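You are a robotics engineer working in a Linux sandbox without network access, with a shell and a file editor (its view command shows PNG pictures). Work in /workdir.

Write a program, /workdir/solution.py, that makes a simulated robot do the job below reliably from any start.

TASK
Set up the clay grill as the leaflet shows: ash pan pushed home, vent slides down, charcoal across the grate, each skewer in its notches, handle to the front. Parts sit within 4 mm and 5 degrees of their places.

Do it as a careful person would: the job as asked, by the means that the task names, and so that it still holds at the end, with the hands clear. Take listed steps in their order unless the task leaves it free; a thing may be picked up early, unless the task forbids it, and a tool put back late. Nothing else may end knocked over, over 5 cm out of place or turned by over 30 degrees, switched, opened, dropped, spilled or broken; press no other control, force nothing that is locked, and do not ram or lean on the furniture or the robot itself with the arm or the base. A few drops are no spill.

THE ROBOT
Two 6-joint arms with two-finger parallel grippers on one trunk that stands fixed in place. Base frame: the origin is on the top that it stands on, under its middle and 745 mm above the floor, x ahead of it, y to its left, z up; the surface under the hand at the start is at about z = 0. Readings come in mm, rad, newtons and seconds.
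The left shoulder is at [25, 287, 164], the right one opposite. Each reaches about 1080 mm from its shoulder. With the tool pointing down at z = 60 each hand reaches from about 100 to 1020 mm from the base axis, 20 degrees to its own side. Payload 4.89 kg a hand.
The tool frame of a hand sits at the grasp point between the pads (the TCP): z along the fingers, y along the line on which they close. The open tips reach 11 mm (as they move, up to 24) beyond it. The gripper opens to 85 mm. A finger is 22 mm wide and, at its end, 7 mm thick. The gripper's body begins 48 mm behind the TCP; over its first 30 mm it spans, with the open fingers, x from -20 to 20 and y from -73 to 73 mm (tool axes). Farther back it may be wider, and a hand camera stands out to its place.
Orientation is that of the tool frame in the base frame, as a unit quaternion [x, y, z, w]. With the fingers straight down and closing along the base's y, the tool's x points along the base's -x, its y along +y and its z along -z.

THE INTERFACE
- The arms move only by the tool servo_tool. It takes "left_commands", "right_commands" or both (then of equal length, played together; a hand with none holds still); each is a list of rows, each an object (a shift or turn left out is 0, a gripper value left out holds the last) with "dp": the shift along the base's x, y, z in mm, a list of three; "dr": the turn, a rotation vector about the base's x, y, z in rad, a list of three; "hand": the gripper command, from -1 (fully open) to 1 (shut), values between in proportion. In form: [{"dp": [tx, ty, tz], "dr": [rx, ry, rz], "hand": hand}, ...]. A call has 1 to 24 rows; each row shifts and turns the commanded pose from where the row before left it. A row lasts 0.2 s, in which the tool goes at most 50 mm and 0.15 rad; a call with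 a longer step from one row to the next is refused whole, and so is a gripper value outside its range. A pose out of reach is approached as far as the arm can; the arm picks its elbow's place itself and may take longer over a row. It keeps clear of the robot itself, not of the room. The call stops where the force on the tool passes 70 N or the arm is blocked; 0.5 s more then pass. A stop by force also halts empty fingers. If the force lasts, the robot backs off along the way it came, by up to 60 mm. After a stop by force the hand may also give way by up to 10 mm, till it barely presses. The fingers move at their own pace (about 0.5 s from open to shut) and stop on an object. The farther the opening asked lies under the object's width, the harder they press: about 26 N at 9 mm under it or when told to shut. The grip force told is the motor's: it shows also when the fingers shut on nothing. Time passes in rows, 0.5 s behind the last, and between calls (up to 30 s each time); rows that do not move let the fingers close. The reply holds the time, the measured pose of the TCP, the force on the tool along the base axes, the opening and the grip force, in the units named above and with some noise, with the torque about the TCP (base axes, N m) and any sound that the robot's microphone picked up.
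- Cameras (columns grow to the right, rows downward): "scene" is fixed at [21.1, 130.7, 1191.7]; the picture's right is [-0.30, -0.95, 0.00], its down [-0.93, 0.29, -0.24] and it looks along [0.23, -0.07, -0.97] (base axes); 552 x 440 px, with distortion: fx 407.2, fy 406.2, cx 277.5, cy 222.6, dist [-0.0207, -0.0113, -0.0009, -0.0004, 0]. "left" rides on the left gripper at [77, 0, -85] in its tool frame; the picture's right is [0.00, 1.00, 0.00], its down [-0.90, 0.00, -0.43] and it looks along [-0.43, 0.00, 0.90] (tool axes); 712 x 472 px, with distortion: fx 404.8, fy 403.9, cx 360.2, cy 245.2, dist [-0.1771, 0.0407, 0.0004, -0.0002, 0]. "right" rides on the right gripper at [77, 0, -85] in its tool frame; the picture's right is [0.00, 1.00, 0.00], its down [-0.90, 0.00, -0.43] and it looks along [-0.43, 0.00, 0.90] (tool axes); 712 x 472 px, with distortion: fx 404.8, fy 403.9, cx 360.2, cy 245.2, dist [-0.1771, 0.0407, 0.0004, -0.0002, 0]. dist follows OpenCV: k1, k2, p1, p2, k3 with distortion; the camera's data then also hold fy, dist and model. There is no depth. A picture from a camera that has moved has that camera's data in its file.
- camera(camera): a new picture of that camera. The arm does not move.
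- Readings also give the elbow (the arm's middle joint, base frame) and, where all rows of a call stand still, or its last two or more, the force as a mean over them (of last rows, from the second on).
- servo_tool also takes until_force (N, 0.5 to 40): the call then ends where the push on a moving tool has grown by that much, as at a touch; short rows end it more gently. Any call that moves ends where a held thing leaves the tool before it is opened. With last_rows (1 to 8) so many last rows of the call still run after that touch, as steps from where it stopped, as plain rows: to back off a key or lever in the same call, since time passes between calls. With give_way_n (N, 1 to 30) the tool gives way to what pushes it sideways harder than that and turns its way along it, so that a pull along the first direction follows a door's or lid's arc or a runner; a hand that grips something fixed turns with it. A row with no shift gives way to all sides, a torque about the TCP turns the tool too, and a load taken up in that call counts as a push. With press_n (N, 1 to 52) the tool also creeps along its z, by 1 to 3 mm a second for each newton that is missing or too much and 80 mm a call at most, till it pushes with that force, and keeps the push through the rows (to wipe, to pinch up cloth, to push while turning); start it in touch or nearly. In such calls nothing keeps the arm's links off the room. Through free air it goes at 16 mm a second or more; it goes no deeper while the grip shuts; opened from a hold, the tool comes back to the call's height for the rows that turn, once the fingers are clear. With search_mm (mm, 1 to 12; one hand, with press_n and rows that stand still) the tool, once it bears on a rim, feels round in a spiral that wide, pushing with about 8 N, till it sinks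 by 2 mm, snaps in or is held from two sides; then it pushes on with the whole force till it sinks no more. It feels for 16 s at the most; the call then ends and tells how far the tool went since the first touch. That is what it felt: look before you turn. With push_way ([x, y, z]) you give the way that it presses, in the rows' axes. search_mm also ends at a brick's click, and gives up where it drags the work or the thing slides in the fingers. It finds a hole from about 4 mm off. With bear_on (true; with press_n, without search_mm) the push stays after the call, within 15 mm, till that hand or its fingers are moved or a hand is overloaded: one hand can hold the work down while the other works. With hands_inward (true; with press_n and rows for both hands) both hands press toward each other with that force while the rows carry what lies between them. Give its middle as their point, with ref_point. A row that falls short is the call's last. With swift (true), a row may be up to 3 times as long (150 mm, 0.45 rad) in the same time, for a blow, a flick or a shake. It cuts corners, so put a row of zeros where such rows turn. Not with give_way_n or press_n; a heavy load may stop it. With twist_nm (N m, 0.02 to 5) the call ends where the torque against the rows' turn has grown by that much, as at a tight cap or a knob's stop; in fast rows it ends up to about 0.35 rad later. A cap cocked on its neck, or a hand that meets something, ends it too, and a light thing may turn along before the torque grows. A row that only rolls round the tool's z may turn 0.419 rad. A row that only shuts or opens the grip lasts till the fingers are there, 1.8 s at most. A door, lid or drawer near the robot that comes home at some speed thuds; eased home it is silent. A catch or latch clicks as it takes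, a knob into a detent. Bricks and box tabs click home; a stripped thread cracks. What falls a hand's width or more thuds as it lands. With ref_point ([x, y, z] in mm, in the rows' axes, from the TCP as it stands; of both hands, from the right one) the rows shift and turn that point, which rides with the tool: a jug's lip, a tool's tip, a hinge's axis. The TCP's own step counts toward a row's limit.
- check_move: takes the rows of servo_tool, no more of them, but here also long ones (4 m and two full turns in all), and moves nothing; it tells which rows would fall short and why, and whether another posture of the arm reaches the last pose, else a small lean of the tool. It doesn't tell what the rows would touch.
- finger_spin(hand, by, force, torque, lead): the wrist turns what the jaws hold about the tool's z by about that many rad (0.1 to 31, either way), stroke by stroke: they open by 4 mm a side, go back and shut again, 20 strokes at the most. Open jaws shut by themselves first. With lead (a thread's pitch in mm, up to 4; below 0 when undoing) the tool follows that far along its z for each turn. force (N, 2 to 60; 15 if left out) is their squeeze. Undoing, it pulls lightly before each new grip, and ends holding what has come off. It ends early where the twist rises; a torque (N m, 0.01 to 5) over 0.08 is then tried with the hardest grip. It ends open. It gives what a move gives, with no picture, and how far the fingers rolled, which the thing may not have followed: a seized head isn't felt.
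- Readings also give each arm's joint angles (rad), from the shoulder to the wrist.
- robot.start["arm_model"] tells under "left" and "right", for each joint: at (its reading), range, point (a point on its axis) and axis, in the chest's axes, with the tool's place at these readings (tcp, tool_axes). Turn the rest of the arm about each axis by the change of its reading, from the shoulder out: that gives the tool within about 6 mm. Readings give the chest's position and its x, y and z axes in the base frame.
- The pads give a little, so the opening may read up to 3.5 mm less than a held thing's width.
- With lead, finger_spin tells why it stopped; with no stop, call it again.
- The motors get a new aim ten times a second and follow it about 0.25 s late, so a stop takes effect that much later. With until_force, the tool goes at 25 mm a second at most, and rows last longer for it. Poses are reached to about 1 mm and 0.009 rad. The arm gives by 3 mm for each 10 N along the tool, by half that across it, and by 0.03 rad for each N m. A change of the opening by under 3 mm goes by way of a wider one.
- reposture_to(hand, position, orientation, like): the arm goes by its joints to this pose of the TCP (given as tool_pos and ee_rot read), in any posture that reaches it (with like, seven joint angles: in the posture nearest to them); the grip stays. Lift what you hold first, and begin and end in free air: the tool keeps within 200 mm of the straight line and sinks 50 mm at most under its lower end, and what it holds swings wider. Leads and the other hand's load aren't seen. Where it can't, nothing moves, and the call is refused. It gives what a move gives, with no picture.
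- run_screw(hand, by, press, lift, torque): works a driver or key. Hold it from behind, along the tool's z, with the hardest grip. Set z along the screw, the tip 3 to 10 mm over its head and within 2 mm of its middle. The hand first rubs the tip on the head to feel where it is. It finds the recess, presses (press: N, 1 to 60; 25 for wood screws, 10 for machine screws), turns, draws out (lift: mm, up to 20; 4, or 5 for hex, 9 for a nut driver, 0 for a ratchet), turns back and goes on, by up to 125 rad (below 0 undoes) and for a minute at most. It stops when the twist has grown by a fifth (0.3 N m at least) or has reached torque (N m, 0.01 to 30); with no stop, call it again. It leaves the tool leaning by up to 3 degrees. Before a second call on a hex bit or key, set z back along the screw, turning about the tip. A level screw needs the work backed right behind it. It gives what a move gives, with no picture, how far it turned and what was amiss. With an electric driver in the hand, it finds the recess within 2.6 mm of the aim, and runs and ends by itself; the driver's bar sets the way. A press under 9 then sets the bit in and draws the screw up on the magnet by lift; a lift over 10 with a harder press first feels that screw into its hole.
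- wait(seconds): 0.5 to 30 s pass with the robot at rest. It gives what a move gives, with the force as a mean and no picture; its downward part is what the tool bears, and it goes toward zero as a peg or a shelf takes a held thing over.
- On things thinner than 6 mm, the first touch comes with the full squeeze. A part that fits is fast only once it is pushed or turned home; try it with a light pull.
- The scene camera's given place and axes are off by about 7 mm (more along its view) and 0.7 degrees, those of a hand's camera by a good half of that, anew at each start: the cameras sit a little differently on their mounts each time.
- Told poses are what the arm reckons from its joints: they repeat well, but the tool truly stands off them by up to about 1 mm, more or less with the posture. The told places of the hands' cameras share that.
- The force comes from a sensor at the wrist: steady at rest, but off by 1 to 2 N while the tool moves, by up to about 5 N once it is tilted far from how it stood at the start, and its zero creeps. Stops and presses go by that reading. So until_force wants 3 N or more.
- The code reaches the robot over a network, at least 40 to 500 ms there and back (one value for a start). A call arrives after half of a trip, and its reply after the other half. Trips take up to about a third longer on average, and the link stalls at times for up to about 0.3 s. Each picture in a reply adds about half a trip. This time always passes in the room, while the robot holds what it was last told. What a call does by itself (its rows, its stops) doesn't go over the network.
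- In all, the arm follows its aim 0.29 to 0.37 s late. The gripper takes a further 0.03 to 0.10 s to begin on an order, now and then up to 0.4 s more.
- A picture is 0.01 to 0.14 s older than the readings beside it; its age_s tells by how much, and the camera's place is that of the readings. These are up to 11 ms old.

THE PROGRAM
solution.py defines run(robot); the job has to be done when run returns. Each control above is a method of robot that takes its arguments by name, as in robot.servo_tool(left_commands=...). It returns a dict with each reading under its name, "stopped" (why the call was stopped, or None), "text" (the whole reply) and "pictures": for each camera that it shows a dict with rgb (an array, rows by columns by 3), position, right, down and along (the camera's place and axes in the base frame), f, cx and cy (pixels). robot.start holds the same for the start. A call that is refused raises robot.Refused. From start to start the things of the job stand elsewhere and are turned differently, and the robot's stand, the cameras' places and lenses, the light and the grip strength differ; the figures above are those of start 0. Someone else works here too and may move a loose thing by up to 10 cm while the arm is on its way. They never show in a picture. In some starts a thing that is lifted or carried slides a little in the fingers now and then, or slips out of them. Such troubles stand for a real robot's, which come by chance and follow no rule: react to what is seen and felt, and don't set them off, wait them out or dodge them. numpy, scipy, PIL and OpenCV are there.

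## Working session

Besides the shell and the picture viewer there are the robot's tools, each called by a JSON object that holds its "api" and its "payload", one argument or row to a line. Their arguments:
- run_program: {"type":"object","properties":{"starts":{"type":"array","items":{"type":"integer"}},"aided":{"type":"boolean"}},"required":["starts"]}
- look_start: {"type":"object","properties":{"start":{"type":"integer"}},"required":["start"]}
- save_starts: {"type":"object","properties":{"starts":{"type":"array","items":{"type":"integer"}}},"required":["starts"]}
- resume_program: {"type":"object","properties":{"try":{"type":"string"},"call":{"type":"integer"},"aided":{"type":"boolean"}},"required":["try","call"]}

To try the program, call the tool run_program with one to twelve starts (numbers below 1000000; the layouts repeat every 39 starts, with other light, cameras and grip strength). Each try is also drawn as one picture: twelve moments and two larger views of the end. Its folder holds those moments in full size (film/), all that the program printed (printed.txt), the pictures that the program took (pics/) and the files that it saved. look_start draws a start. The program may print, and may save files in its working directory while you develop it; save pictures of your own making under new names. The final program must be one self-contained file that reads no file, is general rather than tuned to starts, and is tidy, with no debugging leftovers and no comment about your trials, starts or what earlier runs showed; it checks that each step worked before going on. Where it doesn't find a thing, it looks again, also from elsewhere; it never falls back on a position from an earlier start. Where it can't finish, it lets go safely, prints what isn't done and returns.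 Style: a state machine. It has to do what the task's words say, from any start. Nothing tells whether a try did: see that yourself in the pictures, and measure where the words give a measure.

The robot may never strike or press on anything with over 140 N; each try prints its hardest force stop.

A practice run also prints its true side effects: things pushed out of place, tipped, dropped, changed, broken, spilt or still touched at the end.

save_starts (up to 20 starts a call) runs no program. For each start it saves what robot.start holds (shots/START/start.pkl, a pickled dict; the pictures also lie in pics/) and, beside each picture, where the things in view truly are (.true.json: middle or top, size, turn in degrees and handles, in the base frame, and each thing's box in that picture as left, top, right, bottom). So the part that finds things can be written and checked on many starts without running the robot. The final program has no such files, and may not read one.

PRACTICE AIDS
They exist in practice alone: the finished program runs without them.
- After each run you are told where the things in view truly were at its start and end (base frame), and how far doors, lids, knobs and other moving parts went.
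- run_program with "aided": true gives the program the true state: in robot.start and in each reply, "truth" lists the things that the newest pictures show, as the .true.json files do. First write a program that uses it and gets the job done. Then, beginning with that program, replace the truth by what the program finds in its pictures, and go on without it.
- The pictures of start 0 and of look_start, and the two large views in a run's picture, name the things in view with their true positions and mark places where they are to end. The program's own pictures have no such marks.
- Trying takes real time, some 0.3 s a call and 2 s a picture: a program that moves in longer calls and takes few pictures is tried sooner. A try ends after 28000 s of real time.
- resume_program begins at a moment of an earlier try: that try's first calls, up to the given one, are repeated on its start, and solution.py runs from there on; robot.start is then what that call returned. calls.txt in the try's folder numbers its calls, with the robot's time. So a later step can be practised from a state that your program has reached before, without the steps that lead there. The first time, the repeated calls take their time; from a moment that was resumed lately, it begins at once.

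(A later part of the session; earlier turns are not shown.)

```bash
cd /workdir; cat dev/src/50_vision.py
```

```text
# ------------------------------------------------------------------------------------- seeing

CAMERA_MOUNT = shift(76.7, 0, -84.4) @ turn(Y, -math.asin(0.4302)) @ turn(Z, math.pi / 2)


class Placed:
    """A thing with its pose: in the base frame or, while a hand holds it, in the tool frame."""

    def __init__(self, shape, pose, held=False):
        self.shape, self.pose, self.held = shape, pose, held

    def solid(self):
        return self.shape.solid.at(self.pose)

    def balls(self):
        return moved_balls(self.pose, self.shape.balls)

    def pivot(self):
        """The frame in which the pose is corrected."""
        return np.eye(4) if self.held else shift(*self.pose[:3, 3])

    def correct(self, step):
        self.pose = self.pivot() @ nudge(step) @ inverse(self.pivot()) @ self.pose


class View:
    """A picture of a hand camera, with what of the robot stood in its way."""

    def __init__(self, picture, position, mount, gap, arms):
        self.rgb = cv2.GaussianBlur(picture["rgb"].astype(np.float32), (0, 0), 0.6)
        self.focus, self.centre = (picture["f"], picture["fy"]), (picture["cx"], picture["cy"])
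        self.bend = picture["dist"][:4]
        axes = Rotation.from_matrix(np.c_[picture["right"], picture["down"], picture["along"]])
        self.tool = shift(*position)
        self.tool[:3, :3] = axes.as_matrix() @ CAMERA_MOUNT[:3, :3].T
        self.mount, self.gap = mount, gap
        self.fingers = (finger_pads(gap) + finger_mounts(gap)).at(self.tool)
        self.arms = arms
        self.colours = None

    def camera(self):
        return self.tool @ self.mount.pose

    def eye(self):
        return self.camera()[:3, 3]

    def project(self, points):
        """The pixels of points, and which of them lie in the picture."""
        local = moved(inverse(self.camera()), points)
        x, y = local[:, :2].T / np.maximum(local[:, 2], 1.0)
        k1, k2, p1, p2 = self.bend
        square = x * x + y * y
        scale = 1 + k1 * square + k2 * square ** 2
        bent = np.c_[x * scale + 2 * p1 * x * y + p2 * (square + 2 * x * x),
                     y * scale + 2 * p2 * x * y + p1 * (square + 2 * y * y)]
        pixels = bent * self.focus + self.centre
        size = np.array(self.rgb.shape[1::-1])
        return pixels, (local[:, 2] > 20) & (pixels > 3).all(1) & (pixels < size - 4).all(1)

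    def hidden(self, points, solid):
        return (self.fingers.grown(1.5) + self.arms + solid).crossed(self.eye(), points)

    def colour_map(self):
        """Brightness, redness and greenness of each pixel against the table's wood."""
        if self.colours is None:
            level = np.log(self.rgb + 0.04 * np.percentile(self.rgb, 75))
            colours = level @ np.float32([[1 / 3, 1, -0.5], [1 / 3, 0, 1], [1 / 3, -1, -0.5]])
            some = colours[:300:3, ::3].reshape(-1, 3)
            warm = (some[:, 1] > 0.33) & (np.abs(some[:, 2]) < 0.2)
            self.colours = colours - np.median(some[warm] if warm.any() else some, axis=0)
        return self.colours


def sample(image, pixels):
    pixels = pixels.astype(np.float32)
    return cv2.remap(image, pixels[..., 0], pixels[..., 1], cv2.INTER_LINEAR,
                     borderMode=cv2.BORDER_REPLICATE)


def tinted(colours, tint):
    """How far colours are of a tint, from 0 to 1."""
    low, high = np.array(TINTS[tint]).T
    off = np.maximum(low - colours, colours - high) / TINT_BLUR
    return (1 - off.max(-1)).clip(0, 1).astype(np.float32)


class Chart:
    """The pictures laid onto a level plane, each spot from the camera most nearly above it."""

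    def __init__(self, views, area, height, cell, solid):
        (x0, x1), (y0, y1) = area
        self.cell = cell
        self.spots = np.dstack(np.meshgrid(np.arange(x0, x1, cell), np.arange(y0, y1, cell), [height]))
        size, thin = self.spots.shape[:2], max(1, round(7 / cell))
        coarse = self.spots[::thin, ::thin]
        self.colours, best = np.zeros((*size, 3), np.float32), np.zeros(size)
        for view in views:
            rays = coarse - view.eye()
            merit = -rays[..., 2] / np.linalg.norm(rays, axis=2) ** 2
            merit *= view.project(coarse.reshape(-1, 3))[1].reshape(merit.shape)
            merit[merit > 0] *= ~view.hidden(coarse[merit > 0], solid)
            merit = cv2.erode(merit, np.ones((2, 2)), anchor=(0, 0))
            merit = merit.repeat(thin, 0).repeat(thin, 1)[:size[0], :size[1]]
            better = merit > best
            pixels = np.zeros((*size, 2))
            pixels[better] = view.project(self.spots[better])[0]
            self.colours[better] = sample(view.colour_map(), pixels)[better]
            best[better] = merit[better]
        self.seen = best > 0

    def share(self, tint):
        return np.where(self.seen, tinted(self.colours, tint), np.float32(0.25))

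    def matches(self, look, symmetry, count):
        """The best places for a look, as pairs of score and pose."""
        reach = max(np.linalg.norm(np.array(solid.edges())[..., :2], axis=2).max() for *_, solid in look)
        ticks = np.arange(-math.ceil(reach / self.cell + 7), math.ceil(reach / self.cell + 8)) * self.cell
        plane = np.dstack(np.meshgrid(ticks, ticks, [0.0]))
        stencils = []
        for tint, weight, solid in look:
            flat = Solid(solid.poses, solid.halves + 999 * Z)
            distance = flat.distance(plane.reshape(-1, 3)).reshape(plane.shape[:2])
            inside = (0.5 - distance / self.cell).clip(0, 1)
            stencil = inside / inside.sum()
            if tint != "wood":
                around = (distance > 1.5 * self.cell) & (distance < 6 * self.cell)
                stencil -= around / around.sum()
            stencils.append((self.share(tint), (weight * stencil).astype(np.float32)))
        steps = math.ceil(2 * math.pi / symmetry * reach / (2.2 * self.cell))
        best, yaws = np.full(self.seen.shape, -1, np.float32), np.zeros(self.seen.shape)
        middle = (len(ticks) // 2,) * 2
        for yaw in np.arange(steps) * 2 * math.pi / symmetry / steps:
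            spin = cv2.getRotationMatrix2D(middle, -yaw / DEG, 1)
            score = sum(cv2.filter2D(share, -1, cv2.warpAffine(stencil, spin, stencil.shape))
                        for share, stencil in stencils)
            yaws[score > best] = yaw
            best = np.maximum(best, score)
        found = []
        for _ in range(count):
            row, column = np.unravel_index(best.argmax(), best.shape)
            found.append((float(best[row, column]), standing(*self.spots[row, column, :2], yaws[row, column])))
            cv2.circle(best, (int(column), int(row)), round(24 / self.cell), -1, -1)
        return found


class Trace:
    """How strong the picture's edges are across each edge mark of a thing, within a reach."""

    STEP = 0.5

    def __init__(self, view, thing, solid, spread, reach):
        parent = view.tool if thing.held else np.eye(4)
        pose, eye = parent @ thing.pose, view.eye()
        rows = thing.shape.edges_seen(moved(inverse(pose), eye))
        points, ways = moved(pose, rows[:, :3]), rows[:, 3:6] @ pose[:3, :3].T
        pixels, keep = view.project(points)
        if thing.shape is not PADS:
            keep[keep] = ~view.hidden(points[keep], solid)
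        rows, points, ways, pixels = rows[keep], points[keep], ways[keep], pixels[keep]
        along = view.project(points + ways)[0] - pixels
        self.weights = rows[:, 7] * (np.linalg.norm(along, axis=1) * rows[:, 6] / 4).clip(0, 1)
        along = unit(along)
        across = along[:, ::-1] * (-1, 1)
        pull = np.stack([((view.project(points + 0.1 * axis)[0] - pixels) * across).sum(1) / 0.1
                         for axis in (X, Y, Z)], axis=1)
        self.slopes = {}
        for item, frame, sign in ((thing, parent @ thing.pivot(), 1), (view.mount, view.tool @ view.mount.pivot(), -1)):
            moments = np.cross(points - frame[:3, 3], pull)
            self.slopes[item] = sign * np.c_[pull @ frame[:3, :3], moments @ frame[:3, :3]]
        swing = np.linalg.norm(self.slopes[thing] * spread, axis=1).max(initial=0)
        self.reach = math.ceil(min(reach + 2.2 * swing, 90))
        self.pixels, self.across, self.vagueness = pixels, across, 1 + np.abs(rows[:, 8:9]) / 8
        if len(points):
            self.measure(view.rgb, along)

    def measure(self, rgb, along):
        offsets = np.arange(-self.reach - 1.5, self.reach + 1.6, self.STEP)
        line = self.pixels[:, None] + offsets[:, None] * self.across[:, None]
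        profile = sum(sample(rgb, line + step * along[:, None]) for step in (-2.4, -1.2, 0, 1.2, 2.4)) / 5
        change = profile[:, 4:] - profile[:, :-4]
        level = uniform_filter1d(profile, 25, axis=1)[:, 2:-2] + 10
        shading = (change * unit(level)).sum(2)
        contrast = np.sqrt(shading ** 2 + 9 * ((change ** 2).sum(2) - shading ** 2).clip(0))
        before, middle, after = contrast[:, :-2], contrast[:, 1:-1], contrast[:, 2:]
        peak = (middle > before) & (middle >= after)
        fine = 0.5 * (before - after) / np.minimum(before - 2 * middle + after, -1e-6)
        self.places = offsets[3:-3] + self.STEP * fine * peak
        relative = middle / np.linalg.norm(level[:, 1:-1], axis=2)
        self.strength = peak * relative ** 2 / (relative ** 2 + 0.09 ** 2)

    def scores(self, offsets, blur):
        """The edge strength met by each column of offsets."""
        width = 2 * round(blur / self.STEP) + 1
        table = uniform_filter1d(maximum_filter1d(self.strength, width, axis=1), width, axis=1)
        table[:, [0, -1]] = table.mean(1, keepdims=True)
        columns = ((offsets + self.reach) / self.STEP + 0.5).astype(int).clip(0, table.shape[1] - 1)
        return self.weights @ np.take_along_axis(table, columns, axis=1)

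    def nearest(self, offsets, width):
        """For each mark, the way to the likeliest edge and how far it can be trusted.

        Shading makes the outline of a round thing vaguer than an edge.
        """
        misses = self.places - offsets[:, None]
        trust = self.strength * np.exp(-0.5 * (misses / width / self.vagueness) ** 2)
        best = trust.argmax(1)[:, None]
        return (np.take_along_axis(table, best, axis=1)[:, 0] for table in (misses, trust))


def traces(views, thing, solid, spread=0.0, reach=5.0):
    found = [Trace(view, thing, solid, spread, reach) for view in views]
    return [trace for trace in found if trace.weights.sum() > 0.5]


def rough_fit(views, thing, solid, spread):
    """Moves a thing to where most of its edges are met, by a narrowing random search."""
    found = traces(views, thing, solid, spread)
    if not found:
        return
    random = np.random.default_rng(0)
    total = sum(trace.weights.sum() for trace in found)
    swing = max(trace.reach for trace in found) - 5
    best, scale = np.zeros((1, 6)), 1.1
    while True:
        steps = np.r_[best, best[random.integers(len(best), size=900)] + scale * random.normal(size=(900, 6))]
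        steps *= spread > 0
        blur = max(0.7, 0.11 * scale * swing)
        score = sum(trace.scores(trace.slopes[thing] @ (steps * spread).T, blur) for trace in found)
        best = steps[np.argsort(0.004 * (steps ** 2).sum(1) - score / total)[:25]]
        if scale * swing < 1.5:
            break
        scale *= 0.45
    thing.correct(best[0] * spread)


def fine_fit(sights, spreads, widths=(1.6, 1.0)):
    """Adjusts poses and camera mounts, each within its spread, till the edges match."""
    items = list(spreads)
    spread = np.concatenate([spreads[item] for item in items])
    done = np.zeros(len(spread))
    for width in widths:
        found = [trace for sight in sights for trace in traces(*sight, reach=2 + 2 * width)]
        slopes = [np.hstack([trace.slopes.get(item, np.zeros((len(trace.weights), 6))) for item in items])
                  * spread for trace in found]
        step = np.zeros(len(spread))
        for _ in range(5):
            stiffness, push = np.eye(len(spread)), -(done + step)
            for trace, slope in zip(found, slopes):
                misses, trust = trace.nearest(slope @ step, width)
                weighted = slope.T * trust * trace.weights
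                stiffness, push = stiffness + weighted @ slope, push + weighted @ misses
            step += np.linalg.solve(stiffness, push)
        done += step
        for item, part in zip(items, (step * spread).reshape(-1, 6)):
            item.correct(part)


class Support(namedtuple("Support", "share seen")):
    """The share of a thing's edge marks that the pictures bear out, and how many of them are in view."""

    def balance(self):
        """The marks that are borne out less those that are not."""
        return self.seen * (2 * self.share - 1)


def support(views, thing, solid):
    met = total = 0.0
    for trace in traces(views, thing, solid):
        _, trust = trace.nearest(np.zeros(len(trace.weights)), 1.3)
        met += trace.weights @ (trust / 0.6).clip(0, 1)
        total += trace.weights.sum()
    return Support(met / (total + 3), total)


def spread_of(sideways, spin, rise=0.0, tilt=0.0):
    return np.array([sideways, sideways, rise, tilt * DEG, tilt * DEG, spin * DEG])


def locate(views, thing, solid, spread):
    """Fits one thing to the pictures and returns its support."""
    rough_fit(views, thing, solid, spread)
    fine_fit([(views, thing, solid)], {thing: spread})
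    return support(views, thing, solid)


def make_pads():
    tip, inner = tip_reach(FULL_GAP), FULL_GAP / 2
    lines = [((11, side * y, tip - 34), (11, side * y, tip - 5)) for side in (-1, 1) for y in (inner, inner + 7)]
    lines += [((-7, side * inner, tip), (7, side * inner, tip)) for side in (-1, 1)]
    lines += [((-11, side * inner, tip - 30), (-11, side * inner, tip - 5)) for side in (-1, 1)]
    return Shape("finger pads", finger_pads(FULL_GAP), None, lines, outline=0, spacing=1.5)


PADS = make_pads()


def best_fit(views, thing, solid, spread, starts):
    """Fits a thing from each of some poses, keeps the best fit and returns its support."""
    fits = []
    for thing.pose in starts:
        fits.append((locate(views, thing, solid, spread), thing.pose))
    best, thing.pose = max(fits, key=lambda fit: fit[0].balance())
    return best


def refit(views, thing, solid, near, far, starts):
    """Fits a thing near where it is believed to be, unless a wider fit from other starts is clearly better."""
    first = locate(views, thing, solid, near)
    if first.share > 0.92:
        return first
    rival = Placed(thing.shape, thing.pose, thing.held)
    second = best_fit(views, rival, solid, far, starts)
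    if second.balance() - first.balance() < 0.14 * max(first.seen, second.seen):
        return first
    thing.pose = rival.pose
    return second


def calibrate_by_pads(views):
    """Corrects the place of a camera on its hand by where it shows the open fingers."""
    pads, spread = Placed(PADS, np.eye(4), held=True), spread_of(2.5, 0, 4)
    best_fit(views[:2], pads, Solid(), spread, [shift(x, y) for x in range(-10, 11, 5) for y in range(-10, 11, 5)])
    best_fit(views, pads, Solid(), spread, [shift(*pads.pose[:2, 3], z) for z in range(-18, 19, 4)])
    views[0].mount.correct(np.r_[-pads.pose[:3, 3], 0, 0, 0])


def calibrate_by_grill(views, grill):
    """Corrects a camera's mount and the grill's pose together, and returns the grill's support."""
    pads = Placed(PADS, np.eye(4), held=True)
    rough_fit(views, grill, Solid(), spread_of(4, 2))
    spreads = {grill: spread_of(5, 2, 0.3), views[0].mount: spread_of(3, 0.5, 3, 0.5)}
    for widths in ((7, 7, 5, 4), (2.5, 1.6, 1, 1)):
        fine_fit([(views, grill, Solid()), (views[-1:], pads, Solid())], spreads, widths)
    return min(support([view], grill, Solid()).share for view in views[-2:])


def likely_places(views, shape, area, solid, count):
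    """Where in an area the pictures have the look of a shape, as pairs of score and pose."""
    height, cell, patches = shape.look
    symmetry = 2 if shape in SKEWERS else len(shape.turns)
    found = Chart(views, area, height, cell, solid).matches(patches, symmetry, count)
    return [(score, pose) for score, pose in found if score > 0.45]


def search(views, shape, area, solid, count, ground):
    """Up to so many things of a shape that stand in an area beside a solid, the surest first."""
    cell = shape.look[1]
    spread = spread_of(1.3 * cell, 40 * cell / shape.radius + 0.5)
    found = []
    for score, pose in likely_places(views, shape, area, solid, count + 3):
        for flip in range(1 + (shape in SKEWERS)):
            thing = Placed(shape, pose @ standing(0, 0, flip * math.pi, ground(pose) + shape.height))
            share = locate(views, thing, solid, spread).share
            if share > shape.sure:
                found.append((score + 2 * share, thing))
    things = []
    for _, thing in sorted(found, key=lambda pair: -pair[0]):
        if solid.gap(thing.balls()) > -2.5:
            things.append(thing)
            solid += thing.solid()
    return things[:count]


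def front_shown(views, pose):
    """Whether the grill's side toward -y of a pose bears the red seal; None where none shows it."""
    seal = moved(pose, [(41 + x, -67.5, 79 + z) for x in (-3, 0, 3) for z in (-3, 0, 3)])
    shares = []
    for view in views:
        pixels, inside = view.project(seal)
        facing = unit(view.eye() - seal[4]) @ -pose[:3, 1]
        if facing > 0.22 and inside.all() and not view.hidden(seal, Solid()).any():
            shares.append(tinted(sample(view.colour_map(), pixels[None]), "red").mean())
    return bool(max(shares) > 0.4) if shares else None


def station(eye, target, heading):
    """The tool pose with the camera at an eye, looking at a target, its fingers on one side."""
    along = unit(np.subtract(target, eye))
    right = unit(np.cross([math.cos(heading), math.sin(heading), 0], along))
    camera = shift(*eye)
    camera[:3, :3] = np.c_[right, np.cross(along, right), along]
    return camera @ inverse(CAMERA_MOUNT)
```

```bash
cd /workdir; cat dev/src/60_workshop.py dev/src/62_plan.py
```

```text
# ------------------------------------------------------------------------------- the workshop

TABLE, MAST = box(1500, 1500, (-60, -3)), box(46, 46, (0, 175)) + box(18, 18, (0, 1200))
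WHOLE_TABLE = (0, 820), (-880, 680)
PARKS = [np.array([swing, -0.4, 1.6, 1.2, math.pi / 2, 0]) for swing in (-0.6, -1.1, -0.1, 0.3)]


class Workshop:
    """The table with what is known to stand on it, and the two hands, of which one works at a time."""

    def __init__(self, robot):
        self.robot = robot
        self.hands = [Hand(robot, name) for name in ("left", "right")]
        self.things, self.seated = [], {}
        self.grill, self.extent = None, None
        self.unknown = box((330, 1500), 1500, (0, 280)) + box((200, 330), 1500, (0, 100))

    def other(self, hand):
        return self.hands[hand is self.hands[0]]

    def all(self, *shapes):
        return [thing for thing in self.things if thing.shape in shapes]

    def loose(self, *shapes):
        """The things of some shapes, or of all, that are neither the grill nor seated in it."""
        return [thing for thing in (self.all(*shapes) if shapes else self.things)
                if thing is not self.grill and thing not in self.seated.values()]

    def solid(self, *without):
        """The things that stand in the room, as far as they can hide others."""
        return union(thing.solid() for thing in self.things if thing.shape is not DISH and thing not in without)

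    def room(self, *without):
        """All that a hand must not meet."""
        return TABLE + MAST + self.unknown + self.solid(*without) + union(t.solid() for t in self.all(DISH))

    def base(self, goal):
        """The frame in which a goal is given: the table's, the grill's, or that of the part which bears it."""
        if not goal.name:
            return np.eye(4)
        pose, yaw = self.seated.get(goal.on, self.grill).pose, yaw_of(self.grill.pose)
        return standing(*pose[:2, 3], yaw + wrapped(2 * (yaw_of(pose) - yaw)) / 2)

    def follow_grill(self, views, spread, cover=Solid()):
        """Fits the grill anew by its rim or the frame on it, and with it all that is seated in it."""
        crown = self.seated.get("rim frame", self.grill)
        copy = Placed(crown.shape, crown.pose)
        if locate(views, copy, self.solid(crown) + cover, spread_of(spread, spread / 2)).share > 0.7:
            change = copy.pose @ inverse(crown.pose)
            for thing in (self.grill, *self.seated.values()):
                thing.pose = change @ thing.pose

    def ground(self, pose):
        """The height of what lies under a place: the dish's floor or the table."""
        point = np.array([[*pose[:2, 3], 2.0]])
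        return 5.0 * any(dish.solid().distance(point)[0] < 0 for dish in self.all(DISH))

    def space(self, hand, other_joints=None):
        other = self.other(hand)
        other_balls = other.balls(other.joints if other_joints is None else other_joints)
        load = hand.load.balls() if hand.load else None
        return Space(hand.arm, self.room(), other_balls, [min(hand.gap, FULL_GAP)], load)

    def travel(self, hand, pose):
        """Takes a hand to a pose past the other arm as it stands. Returns whether there was a way."""
        legs = self.space(hand).route(hand.aim, pose)
        for leg in legs or ():
            hand.move(leg)
        return legs is not None

    def parks(self, hand, poses=()):
        """The joint angles at which a hand can wait while the other is at some poses, the present ones first."""
        for joints in sorted(PARKS, key=lambda joints: np.abs(joints - hand.joints).max() > 0.1):
            if Space(self.other(hand).arm, Solid(), hand.balls(joints), [FULL_GAP]).least(poses, 2) >= 2:
                yield joints

    def park(self, hand, joints):
        return np.abs(joints - hand.joints).max() < 0.1 or self.travel(hand, hand.arm.tool(joints))

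    def reach(self, hand, pose, then=()):
        """Takes a hand to a pose, with the other arm clear of it and of the poses to follow.

        Returns whether there was a way.
        """
        other = self.other(hand)
        for joints in self.parks(other, [pose, *then]):
            space = self.space(hand, joints)
            legs = space.clearance(pose) >= 1 and space.route(hand.aim, pose)
            if legs and self.park(other, joints):
                for leg in legs:
                    hand.move(leg)
                return True
        return False

    def look(self, hand):
        picture = self.robot.camera(camera=hand.name)["pictures"][hand.name]
        arms = union(each.arm.solid(each.joints) for each in self.hands) + MAST
        return View(picture, hand.pose[:3, 3], hand.mount, hand.gap, arms)

    def look_from(self, hand, poses):
        """A view from the first of some tool poses that a hand can reach, as a list of one or none."""
        for pose in poses:
            if self.space(hand, PARKS[1]).clearance(pose) > 18 and self.reach(hand, pose):
                return [self.look(hand)]
        return []

    def look_down(self, hand, x, y, height):
        """A view of the table from above a spot or, near the arm's column, from a little farther out."""
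        spot = np.array([x, y, 0.0])
        out = unit(spot - hand.arm.base * (1, 1, 0))
        return self.look_from(hand, [station(spot + height * Z + far * out, spot, heading)
                                     for heading in (0, 0.8, -0.8) for far in (0, 50, 100, 150)])

    def look_at(self, hand, target, offset):
        """A view of a target from an offset, with the hand turned as little as may be."""
        now = hand.aim[:3, 0] * -1
        headings = sorted(np.arange(8) * math.pi / 4,
                          key=lambda way: abs(wrapped(way - math.atan2(now[1], now[0]))))
        return self.look_from(hand, [station(target + scale * np.asarray(offset), target, heading)
                                     for scale in (1, 1.3) for heading in headings])

    def look_near(self, target, offset):
        """Such a view by whichever hand can take it, the one that is out first."""
        for hand in sorted(self.hands, key=lambda hand: math.dist(hand.pose[:3, 3], target)):
            views = self.look_at(hand, np.array(target), offset)
            if views:
                return views
        return []

    def survey(self, spots, height=480.0):
        """Views of the table from above, from a list of spots for each hand."""
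        return [view for hand, own in zip(self.hands, spots) for spot in own
                for view in self.look_down(hand, *spot, height)]

    def find(self, views, shape, area, count):
        """Adds up to so many things of a shape from an area to what is known, and returns them."""
        found = search(views, shape, area, self.solid(), count, self.ground)
        self.things += found
        return found

    def fence(self):
        """Marks the table to the left and right of the known things as not to be entered."""
        points = np.vstack([thing.balls() for thing in self.things])
        self.extent = (200, points[:, 0].max() - 60), (points[:, 1].min(), points[:, 1].max())
        low, high = points[:, 1].min() - 130, points[:, 1].max() + 100
        self.unknown = (box((330, 1500), (high, 1500), (0, 280)) + box((200, 330), (high, 1500), (0, 100))
                        + box((200, 1500), (-1500, low), (0, 100)))


# ------------------------------------------------------------------------------ grips and goals

Grip = namedtuple("Grip", "tool width opening cost")
Goal = namedtuple("Goal", "name shape place entries seen_from push short on", defaults=(None, 5.0, 3.5, None))
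Plan = namedtuple("Plan", "cost thing hand grip goal poses")
STANDOFF, LIFT = 70.0, 22.0


def grips_at(shape, tip, yaw, pitches, width, best=0, cost=0.0, roll=0, spare=(22, 10)):
    """Grips whose lowest finger corner is at a point; the pitch turns them about the closing line.

    With yaw 0 they close along y, the camera on the side of -x, and a pitch above 0 leans the
    hand toward +x. A grip costs more the less the camera sees of the part in it.
    """
    grips = []
    for pitch, extra in itertools.product(pitches, spare):
        lean, opening = pitch * DEG, min(width + extra, FULL_GAP)
        corner = 4 + 7 * (math.cos(lean) + abs(math.sin(lean)))
        tool = (shift(*tip) @ turn(Z, yaw * DEG) @ turn(X, roll * DEG) @ shift(z=corner) @ turn(Y, lean)
                @ DOWN @ shift(z=11 - tip_reach(width)))
        if shape.solid.gap(moved_balls(tool, hand_balls(opening))) > 1.5:
            price = cost + abs(pitch - best) / 10 + 2 * (extra != spare[0])
            grips += [Grip(spin @ tool, width, opening, price) for spin in shape.turns]
    return grips


def slide_grips():
    """Grips on the tab, by which the slide can go in, and on the plate, by which it can be set elsewhere."""
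    grips = []
    for z, cost in ((8, 0), (19, 2)):
        grips += grips_at(SLIDE, (7, 0, z), 0, (-15, -8, 0, 10, 20, 25, 30, 35), 10, 25, cost, spare=(18, 10))
        grips += grips_at(SLIDE, (7, 0, z), 180, (-30, -20, -10, 0, 8, 15), 10, -15, cost + 3, spare=(18, 10))
    for y, yaw in itertools.product((-18, 18), (-90, 90)):
        grips += grips_at(SLIDE, (-13.5, y, 22), yaw, (-20, 0, 20), 3, cost=6, spare=(14,))
    return grips


def skewer_grips(shape):
    """Grips on the stick alone, for the food is soft: best deep on the handle, else where it is free."""
    grips = []
    for (y, far), (z, shallow) in itertools.product(((-80, 0), (-93, 2), (-56, 3), (57, 4)), ((-8, 0), (-4.5, 4))):
        yaw, cost = math.copysign(90, y), far + shallow
        grips += grips_at(shape, (0, y, z), yaw, (0, 10, 20, 30), 4, best=20, cost=cost, spare=(18, 11))
        grips += grips_at(shape, (0, y, z), yaw, (-30, -15), 4, cost=cost + 3, spare=(14,))
        grips += grips_at(shape, (0, y, z), -yaw, (-15, 0, 15), 4, cost=cost + 4, spare=(14,))
    return grips


GRIPS = {
    PAN: grips_at(PAN, (0, -62, 3), -90, (-10, 0, 10, 18, 22, 26, 30, 35, 40), 7.6, best=30)
    + grips_at(PAN, (0, -62, 3), 90, (-30, -22, -15, -8, 0, 10), 7.6, best=-20, cost=3),
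    SLIDE: slide_grips(),
    GRATE: grips_at(GRATE, (0, 0, 8), 90, (-50, -40, -30, -20, -10, 0, 10, 20, 30, 40, 50), 70, spare=(15,)),
    LOG: grips_at(LOG, (0, 0, -5.5), 90, (-20, -10, 0, 10, 20, 30), 41)
    + grips_at(LOG, (0, 0, -13), 90, (-45, -30, -15, 0, 15, 30, 45), 41)
    + [grip for roll in (-30, 30)
       for grip in grips_at(LOG, (0, 0, -1), 90, (-20, 0, 20), 35.6, cost=3, roll=roll, spare=(10,))],
    FRAME: [grip for side in (-1, 1)
            for grip in grips_at(FRAME, (-24 * side, -60.5, 3.5), 90 - 90 * side, (0,), 22)],
    BAR: [grip for x, cost in ((-22, 0), (22, 1), (-44, 3), (44, 4))
          for grip in grips_at(BAR, (x, 0, 2.5), 0, (-20, 0, 12, 24, 34), 12, 5, cost, spare=(18, 10))],
    **{shape: skewer_grips(shape) for shape in SKEWERS},
}


def from_above(height):
    return [[shift(z=height), shift()]]


def slide_goal(name, side):
    entries = [[shift(8 * side, 0, 54), shift(z=46), shift()]]
    return Goal(name, SLIDE, standing(140.5 * side, 0, (1 - side) * math.pi / 2, 30), entries, (120 * side, 0, 200))


def pan_entry(side):
    """The slot is hardly wider than the pan: one corner goes in first and rests on its wall, then the other."""
    corner = (72, -8, 5), (72, 7, 5), (77, 7, 5), (77, 8, 0)
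    return [*(standing(side * x, depth - 67.5, side * yaw * DEG, 5) @ shift(-75 * side, -47.3)
              for x, depth, yaw in corner), shift(0, -95, 5), shift(0, -25, 2), shift(z=1.5)]


# The leaflet's steps in order. Places are in the grill's frame: x to the right from its front, y back.
GOALS = [
    Goal("ash pan", PAN, shift(0, -24.7, 26), [pan_entry(-1), pan_entry(1)], (0, -120, 200), push=6),
    slide_goal("right vent slide", 1),
    slide_goal("left vent slide", -1),
    Goal("grate", GRATE, shift(z=58), from_above(74), (60, 25, 220)),
    *(Goal(name + " log", LOG, shift(x, 0, 81.8), from_above(70), (-x or 70, 0, 200), short=7)
      for name, x in (("left", -66), ("right", 66), ("middle", 0))),
    Goal("rim frame", FRAME, shift(z=103), from_above(30), (70, 90, 220), short=10.3),
    *(Goal(name + " bar", BAR, shift(0, y, 119), from_above(28), (0, -2 * y, 200), short=5.5, on="rim frame")
      for name, y in (("back", 55), ("front", -55))),
    *(Goal(shape.name, shape, shift(x, 0, 130), from_above(30), (-1.6 * x or 100, 0, 190), push=3.5, short=5)
      for shape, x in zip(SKEWERS, (-66, 0, 66))),
]

# Where nothing loose may stand while a part goes in, in the grill's frame.
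LANES = {PAN: box(92, (-250, -68), (22, 130)), SLIDE: doubled(box((125, 178), 40, (24, 130)))}


def entry_poses(goal, base):
    """The part's poses from the first point of its entry to its place."""
    return [base @ step @ goal.place for step in goal.entries[0]]


def holds(gap, grip):
    """Whether the fingers' gap is that of a grip on its thing."""
    return max(grip.width - 4.5, 1) < gap < grip.width + 2


def release_gap(grip):
    return min(grip.width + 5, FULL_GAP)


def backed(tool, distance=STANDOFF):
    return tool @ shift(z=-distance)


def lifted(tool, load, solid):
    """The tool pose straight above another at which its load has come clear of everything."""
    for rise in np.arange(LIFT, 120, 10):
        pose = shift(z=rise) @ tool
        if solid.gap(moved_balls(pose, load)) > 8:
            return pose
    return shift(z=LIFT) @ tool


def pick_room(arm, solid, thing, grip):
    """The free room of a grip on a thing, and the tool poses that belong to it."""
    tool = thing.pose @ grip.tool
    poses = [tool, backed(tool, 15), backed(tool, 40), shift(z=LIFT) @ tool, backed(tool)]
    room = Space(arm, solid, None, (grip.width, grip.opening)).least(poses[:4])
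    if room > 0:
        room = min(room, Space(arm, solid + thing.solid(), None, (FULL_GAP,)).clearance(poses[4]))
    return room, poses


def place_room(arm, solid, loose, grip, goal, base):
    """The free room for a grip on the way into a goal; the part itself only minds loose things."""
    parts = entry_poses(goal, base)
    parts[-1] = shift(z=goal.short - 1 if goal.name and goal.short > 5 else 0) @ parts[-1]
    way = [pose for pair in zip(parts, parts[1:]) for pose in straight(*pair, 35)][::-1]
    poses = [part @ grip.tool for part in way] + [backed(parts[-1] @ grip.tool)]
    room = Space(arm, solid, None, (grip.width, release_gap(grip))).least(poses, -3.0)
    return min(room, *(loose.gap(moved_balls(part, goal.shape.balls)) for part in way)), poses


def crowding(room):
    """The cost of having little room."""
    return 12 / (1 + room)


class Planner:
    """Chooses the part, the hand and the grip for a goal, or a move that makes it possible."""

    def __init__(self, shop):
        self.shop = shop
        self.failures = Counter()

    def shun(self, plan):
        """Makes a grip that has failed dearer."""
        self.failures[plan.hand, id(plan.grip)] += 1

    def grips(self, shape):
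        """Each hand with each grip on a shape, and what that costs in itself."""
        return [(grip.cost + 3 * self.failures[hand, id(grip)], hand, grip)
                for hand, grip in itertools.product(self.shop.hands, GRIPS[shape])]

    def can_wait(self, hand, poses):
        """Whether the other arm has a place to wait while a hand goes through some poses."""
        return any(True for _ in self.shop.parks(self.shop.other(hand), [poses[0], *poses[-2:]]))

    def takes(self, thing, grips, *without):
        """Those of some grips by which a thing can be taken where it stands, with their poses."""
        solid = self.shop.room(thing, *without)
        for cost, hand, grip in grips:
            room, poses = pick_room(hand.arm, solid, thing, grip)
            if room > 1.5 and self.can_wait(hand, poses):
                blind = solid.crossed(moved(poses[2], CAMERA_MOUNT[:3, 3]), poses[0][None, :3, 3])[0]
                yield cost + crowding(room) + 3 * blind, hand, grip, poses

    def puts(self, thing, hand, grip, goal, *without):
        """The ways in which a grip can bring a thing to a goal: cost, turned goal and poses."""
        shop = self.shop
        solid, base = shop.room(thing, *without), shop.base(goal)
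        leaflets = shop.all(LEAFLET)
        loose = MAST + union(other.solid() for other in shop.loose() if other not in (thing, *without, *leaflets))
        paper = union(leaflet.solid() for leaflet in leaflets)
        for spin, entry in itertools.product(thing.shape.turns, goal.entries):
            turned = goal._replace(place=goal.place @ spin, entries=[entry])
            room, poses = place_room(hand.arm, solid, loose, grip, turned, base)
            if room > 0.5 and self.can_wait(hand, poses):
                beside = paper.gap(moved_balls(entry_poses(turned, base)[0], thing.shape.balls), 15)
                if beside > 0:
                    yield crowding(room) + crowding(beside), turned, poses

    def plans(self, thing, takes, goal):
        for cost, hand, grip, first in takes:
            for more, turned, second in self.puts(thing, hand, grip, goal):
                swing = np.abs(hand.arm.solve(first[0]) - hand.arm.solve(second[0])).max()
                yield Plan(cost + more + swing / 4, thing, hand, grip, turned, first)

    def cheapest(self, plans):
        """The cheapest plan for which there is a way to carry the thing."""
        for plan in sorted(plans, key=lambda plan: plan.cost)[:12]:
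            tool, solid = plan.thing.pose @ plan.grip.tool, self.shop.room(plan.thing)
            load = moved_balls(inverse(plan.grip.tool), plan.thing.shape.balls)
            hover = entry_poses(plan.goal, self.shop.base(plan.goal))[0] @ plan.grip.tool
            space = Space(plan.hand.arm, solid, None, [plan.grip.width], load)
            if space.route(lifted(tool, load, solid), hover):
                return plan
        return None

    def direct(self, things, goal):
        return self.cheapest(plan for thing in things
                             for plan in self.plans(thing, self.takes(thing, self.grips(thing.shape)), goal))

    def spots(self, thing, near):
        """Goals on free places of the table, the nearest first."""
        shop, shape = self.shop, thing.shape
        lanes = union(lane for part, lane in LANES.items() if part is not shape and shop.loose(part))
        taken = (shop.solid(thing) + union(dish.solid() for dish in shop.all(DISH)) + MAST + shop.unknown
                 + lanes.at(shop.grill.pose))
        (x0, x1), (y0, y1) = shop.extent
        points = itertools.product(np.arange(x0, x1, 40), np.arange(y0, y1, 40))
        for x, y in sorted(points, key=lambda point: math.dist(point, near[:2])):
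            for yaw in np.arange(0, 360 // len(shape.turns), 30) * DEG:
                pose = standing(x, y, yaw, shape.height)
                balls = moved_balls(pose, shape.balls)
                inside = ((balls[:, :2] > (x0, y0)) & (balls[:, :2] < (x1, y1))).all()
                if inside and taken.gap(balls) > 20:
                    yield Goal(None, shape, pose, from_above(25), short=10)

    def detour(self, thing, takes, goal=None):
        """A plan that sets a thing down where it is out of the way, or from where it can go to a goal."""
        takes = sorted(takes, key=lambda take: take[0])
        seating = sorted((cost + more, hand.name, id(grip), hand, grip)
                         for cost, hand, grip in (self.grips(thing.shape) if goal else ())
                         for more, *_ in self.puts(thing, hand, grip, goal))
        seating = [(cost, hand, grip) for cost, _, _, hand, grip in seating]
        if not takes or goal and not seating:
            return None
        found = []
        for spot in self.spots(thing, thing.pose[:3, 3]):
            later = next(self.takes(Placed(thing.shape, spot.place), seating or self.grips(thing.shape), thing), None)
            plan = later and next(self.plans(thing, takes, spot), None)
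            if plan:
                found.append(plan._replace(cost=plan.cost + later[0]))
            if len(found) == 25:
                break
        return self.cheapest(found)

    def blockers(self, thing, goal):
        """The loose things without which a thing could be taken and brought to its goal."""
        shop, grips = self.shop, self.grips(thing.shape)
        others = [other for other in shop.loose() if other is not thing and other.shape in GRIPS]
        places = thing.pose[:3, 3], entry_poses(goal, shop.grill.pose)[0][:3, 3]
        others.sort(key=lambda other: min(math.dist(other.pose[:3, 3], place) for place in places))

        def works(without):
            return any(self.takes(thing, grips, *without)) and any(
                any(self.puts(thing, hand, grip, goal, *without)) for _, hand, grip in grips)

        if not works(others):
            return []
        for other in others[::-1]:
            if works([each for each in others if each is not other]):
                others.remove(other)
        return others

    def next_move(self, goal):
        """The plan that brings a goal nearer: straight in, by way of a new grip, or after clearing the way."""
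        things = self.shop.loose(goal.shape)
        places = [(self.shop.grill.pose @ each.place)[:2, 3] for each in GOALS if each.shape is goal.shape]
        things = [thing for thing in things
                  if any(math.dist(thing.pose[:2, 3], place) < 70 for place in places)] or things
        plan = self.direct(things, goal)
        for thing in things:
            plan = plan or self.detour(thing, self.takes(thing, self.grips(thing.shape)), goal)
        for thing in things:
            for other in () if plan else self.blockers(thing, goal):
                plan = plan or self.detour(other, self.takes(other, self.grips(other.shape)))
        return plan

    def set_down(self, plan):
        """A plan that brings the thing in the hand to a free place on the table."""
        hand, thing = plan.hand, plan.thing
        grip = plan.grip._replace(tool=inverse(hand.load.pose))
        for spot in self.spots(thing, hand.pose[:3, 3]):
            for _, goal, poses in self.puts(thing, hand, grip, spot):
                if self.shop.space(hand, PARKS[1]).route(hand.aim, poses[-2]):
                    return plan._replace(goal=goal)
        return None
```

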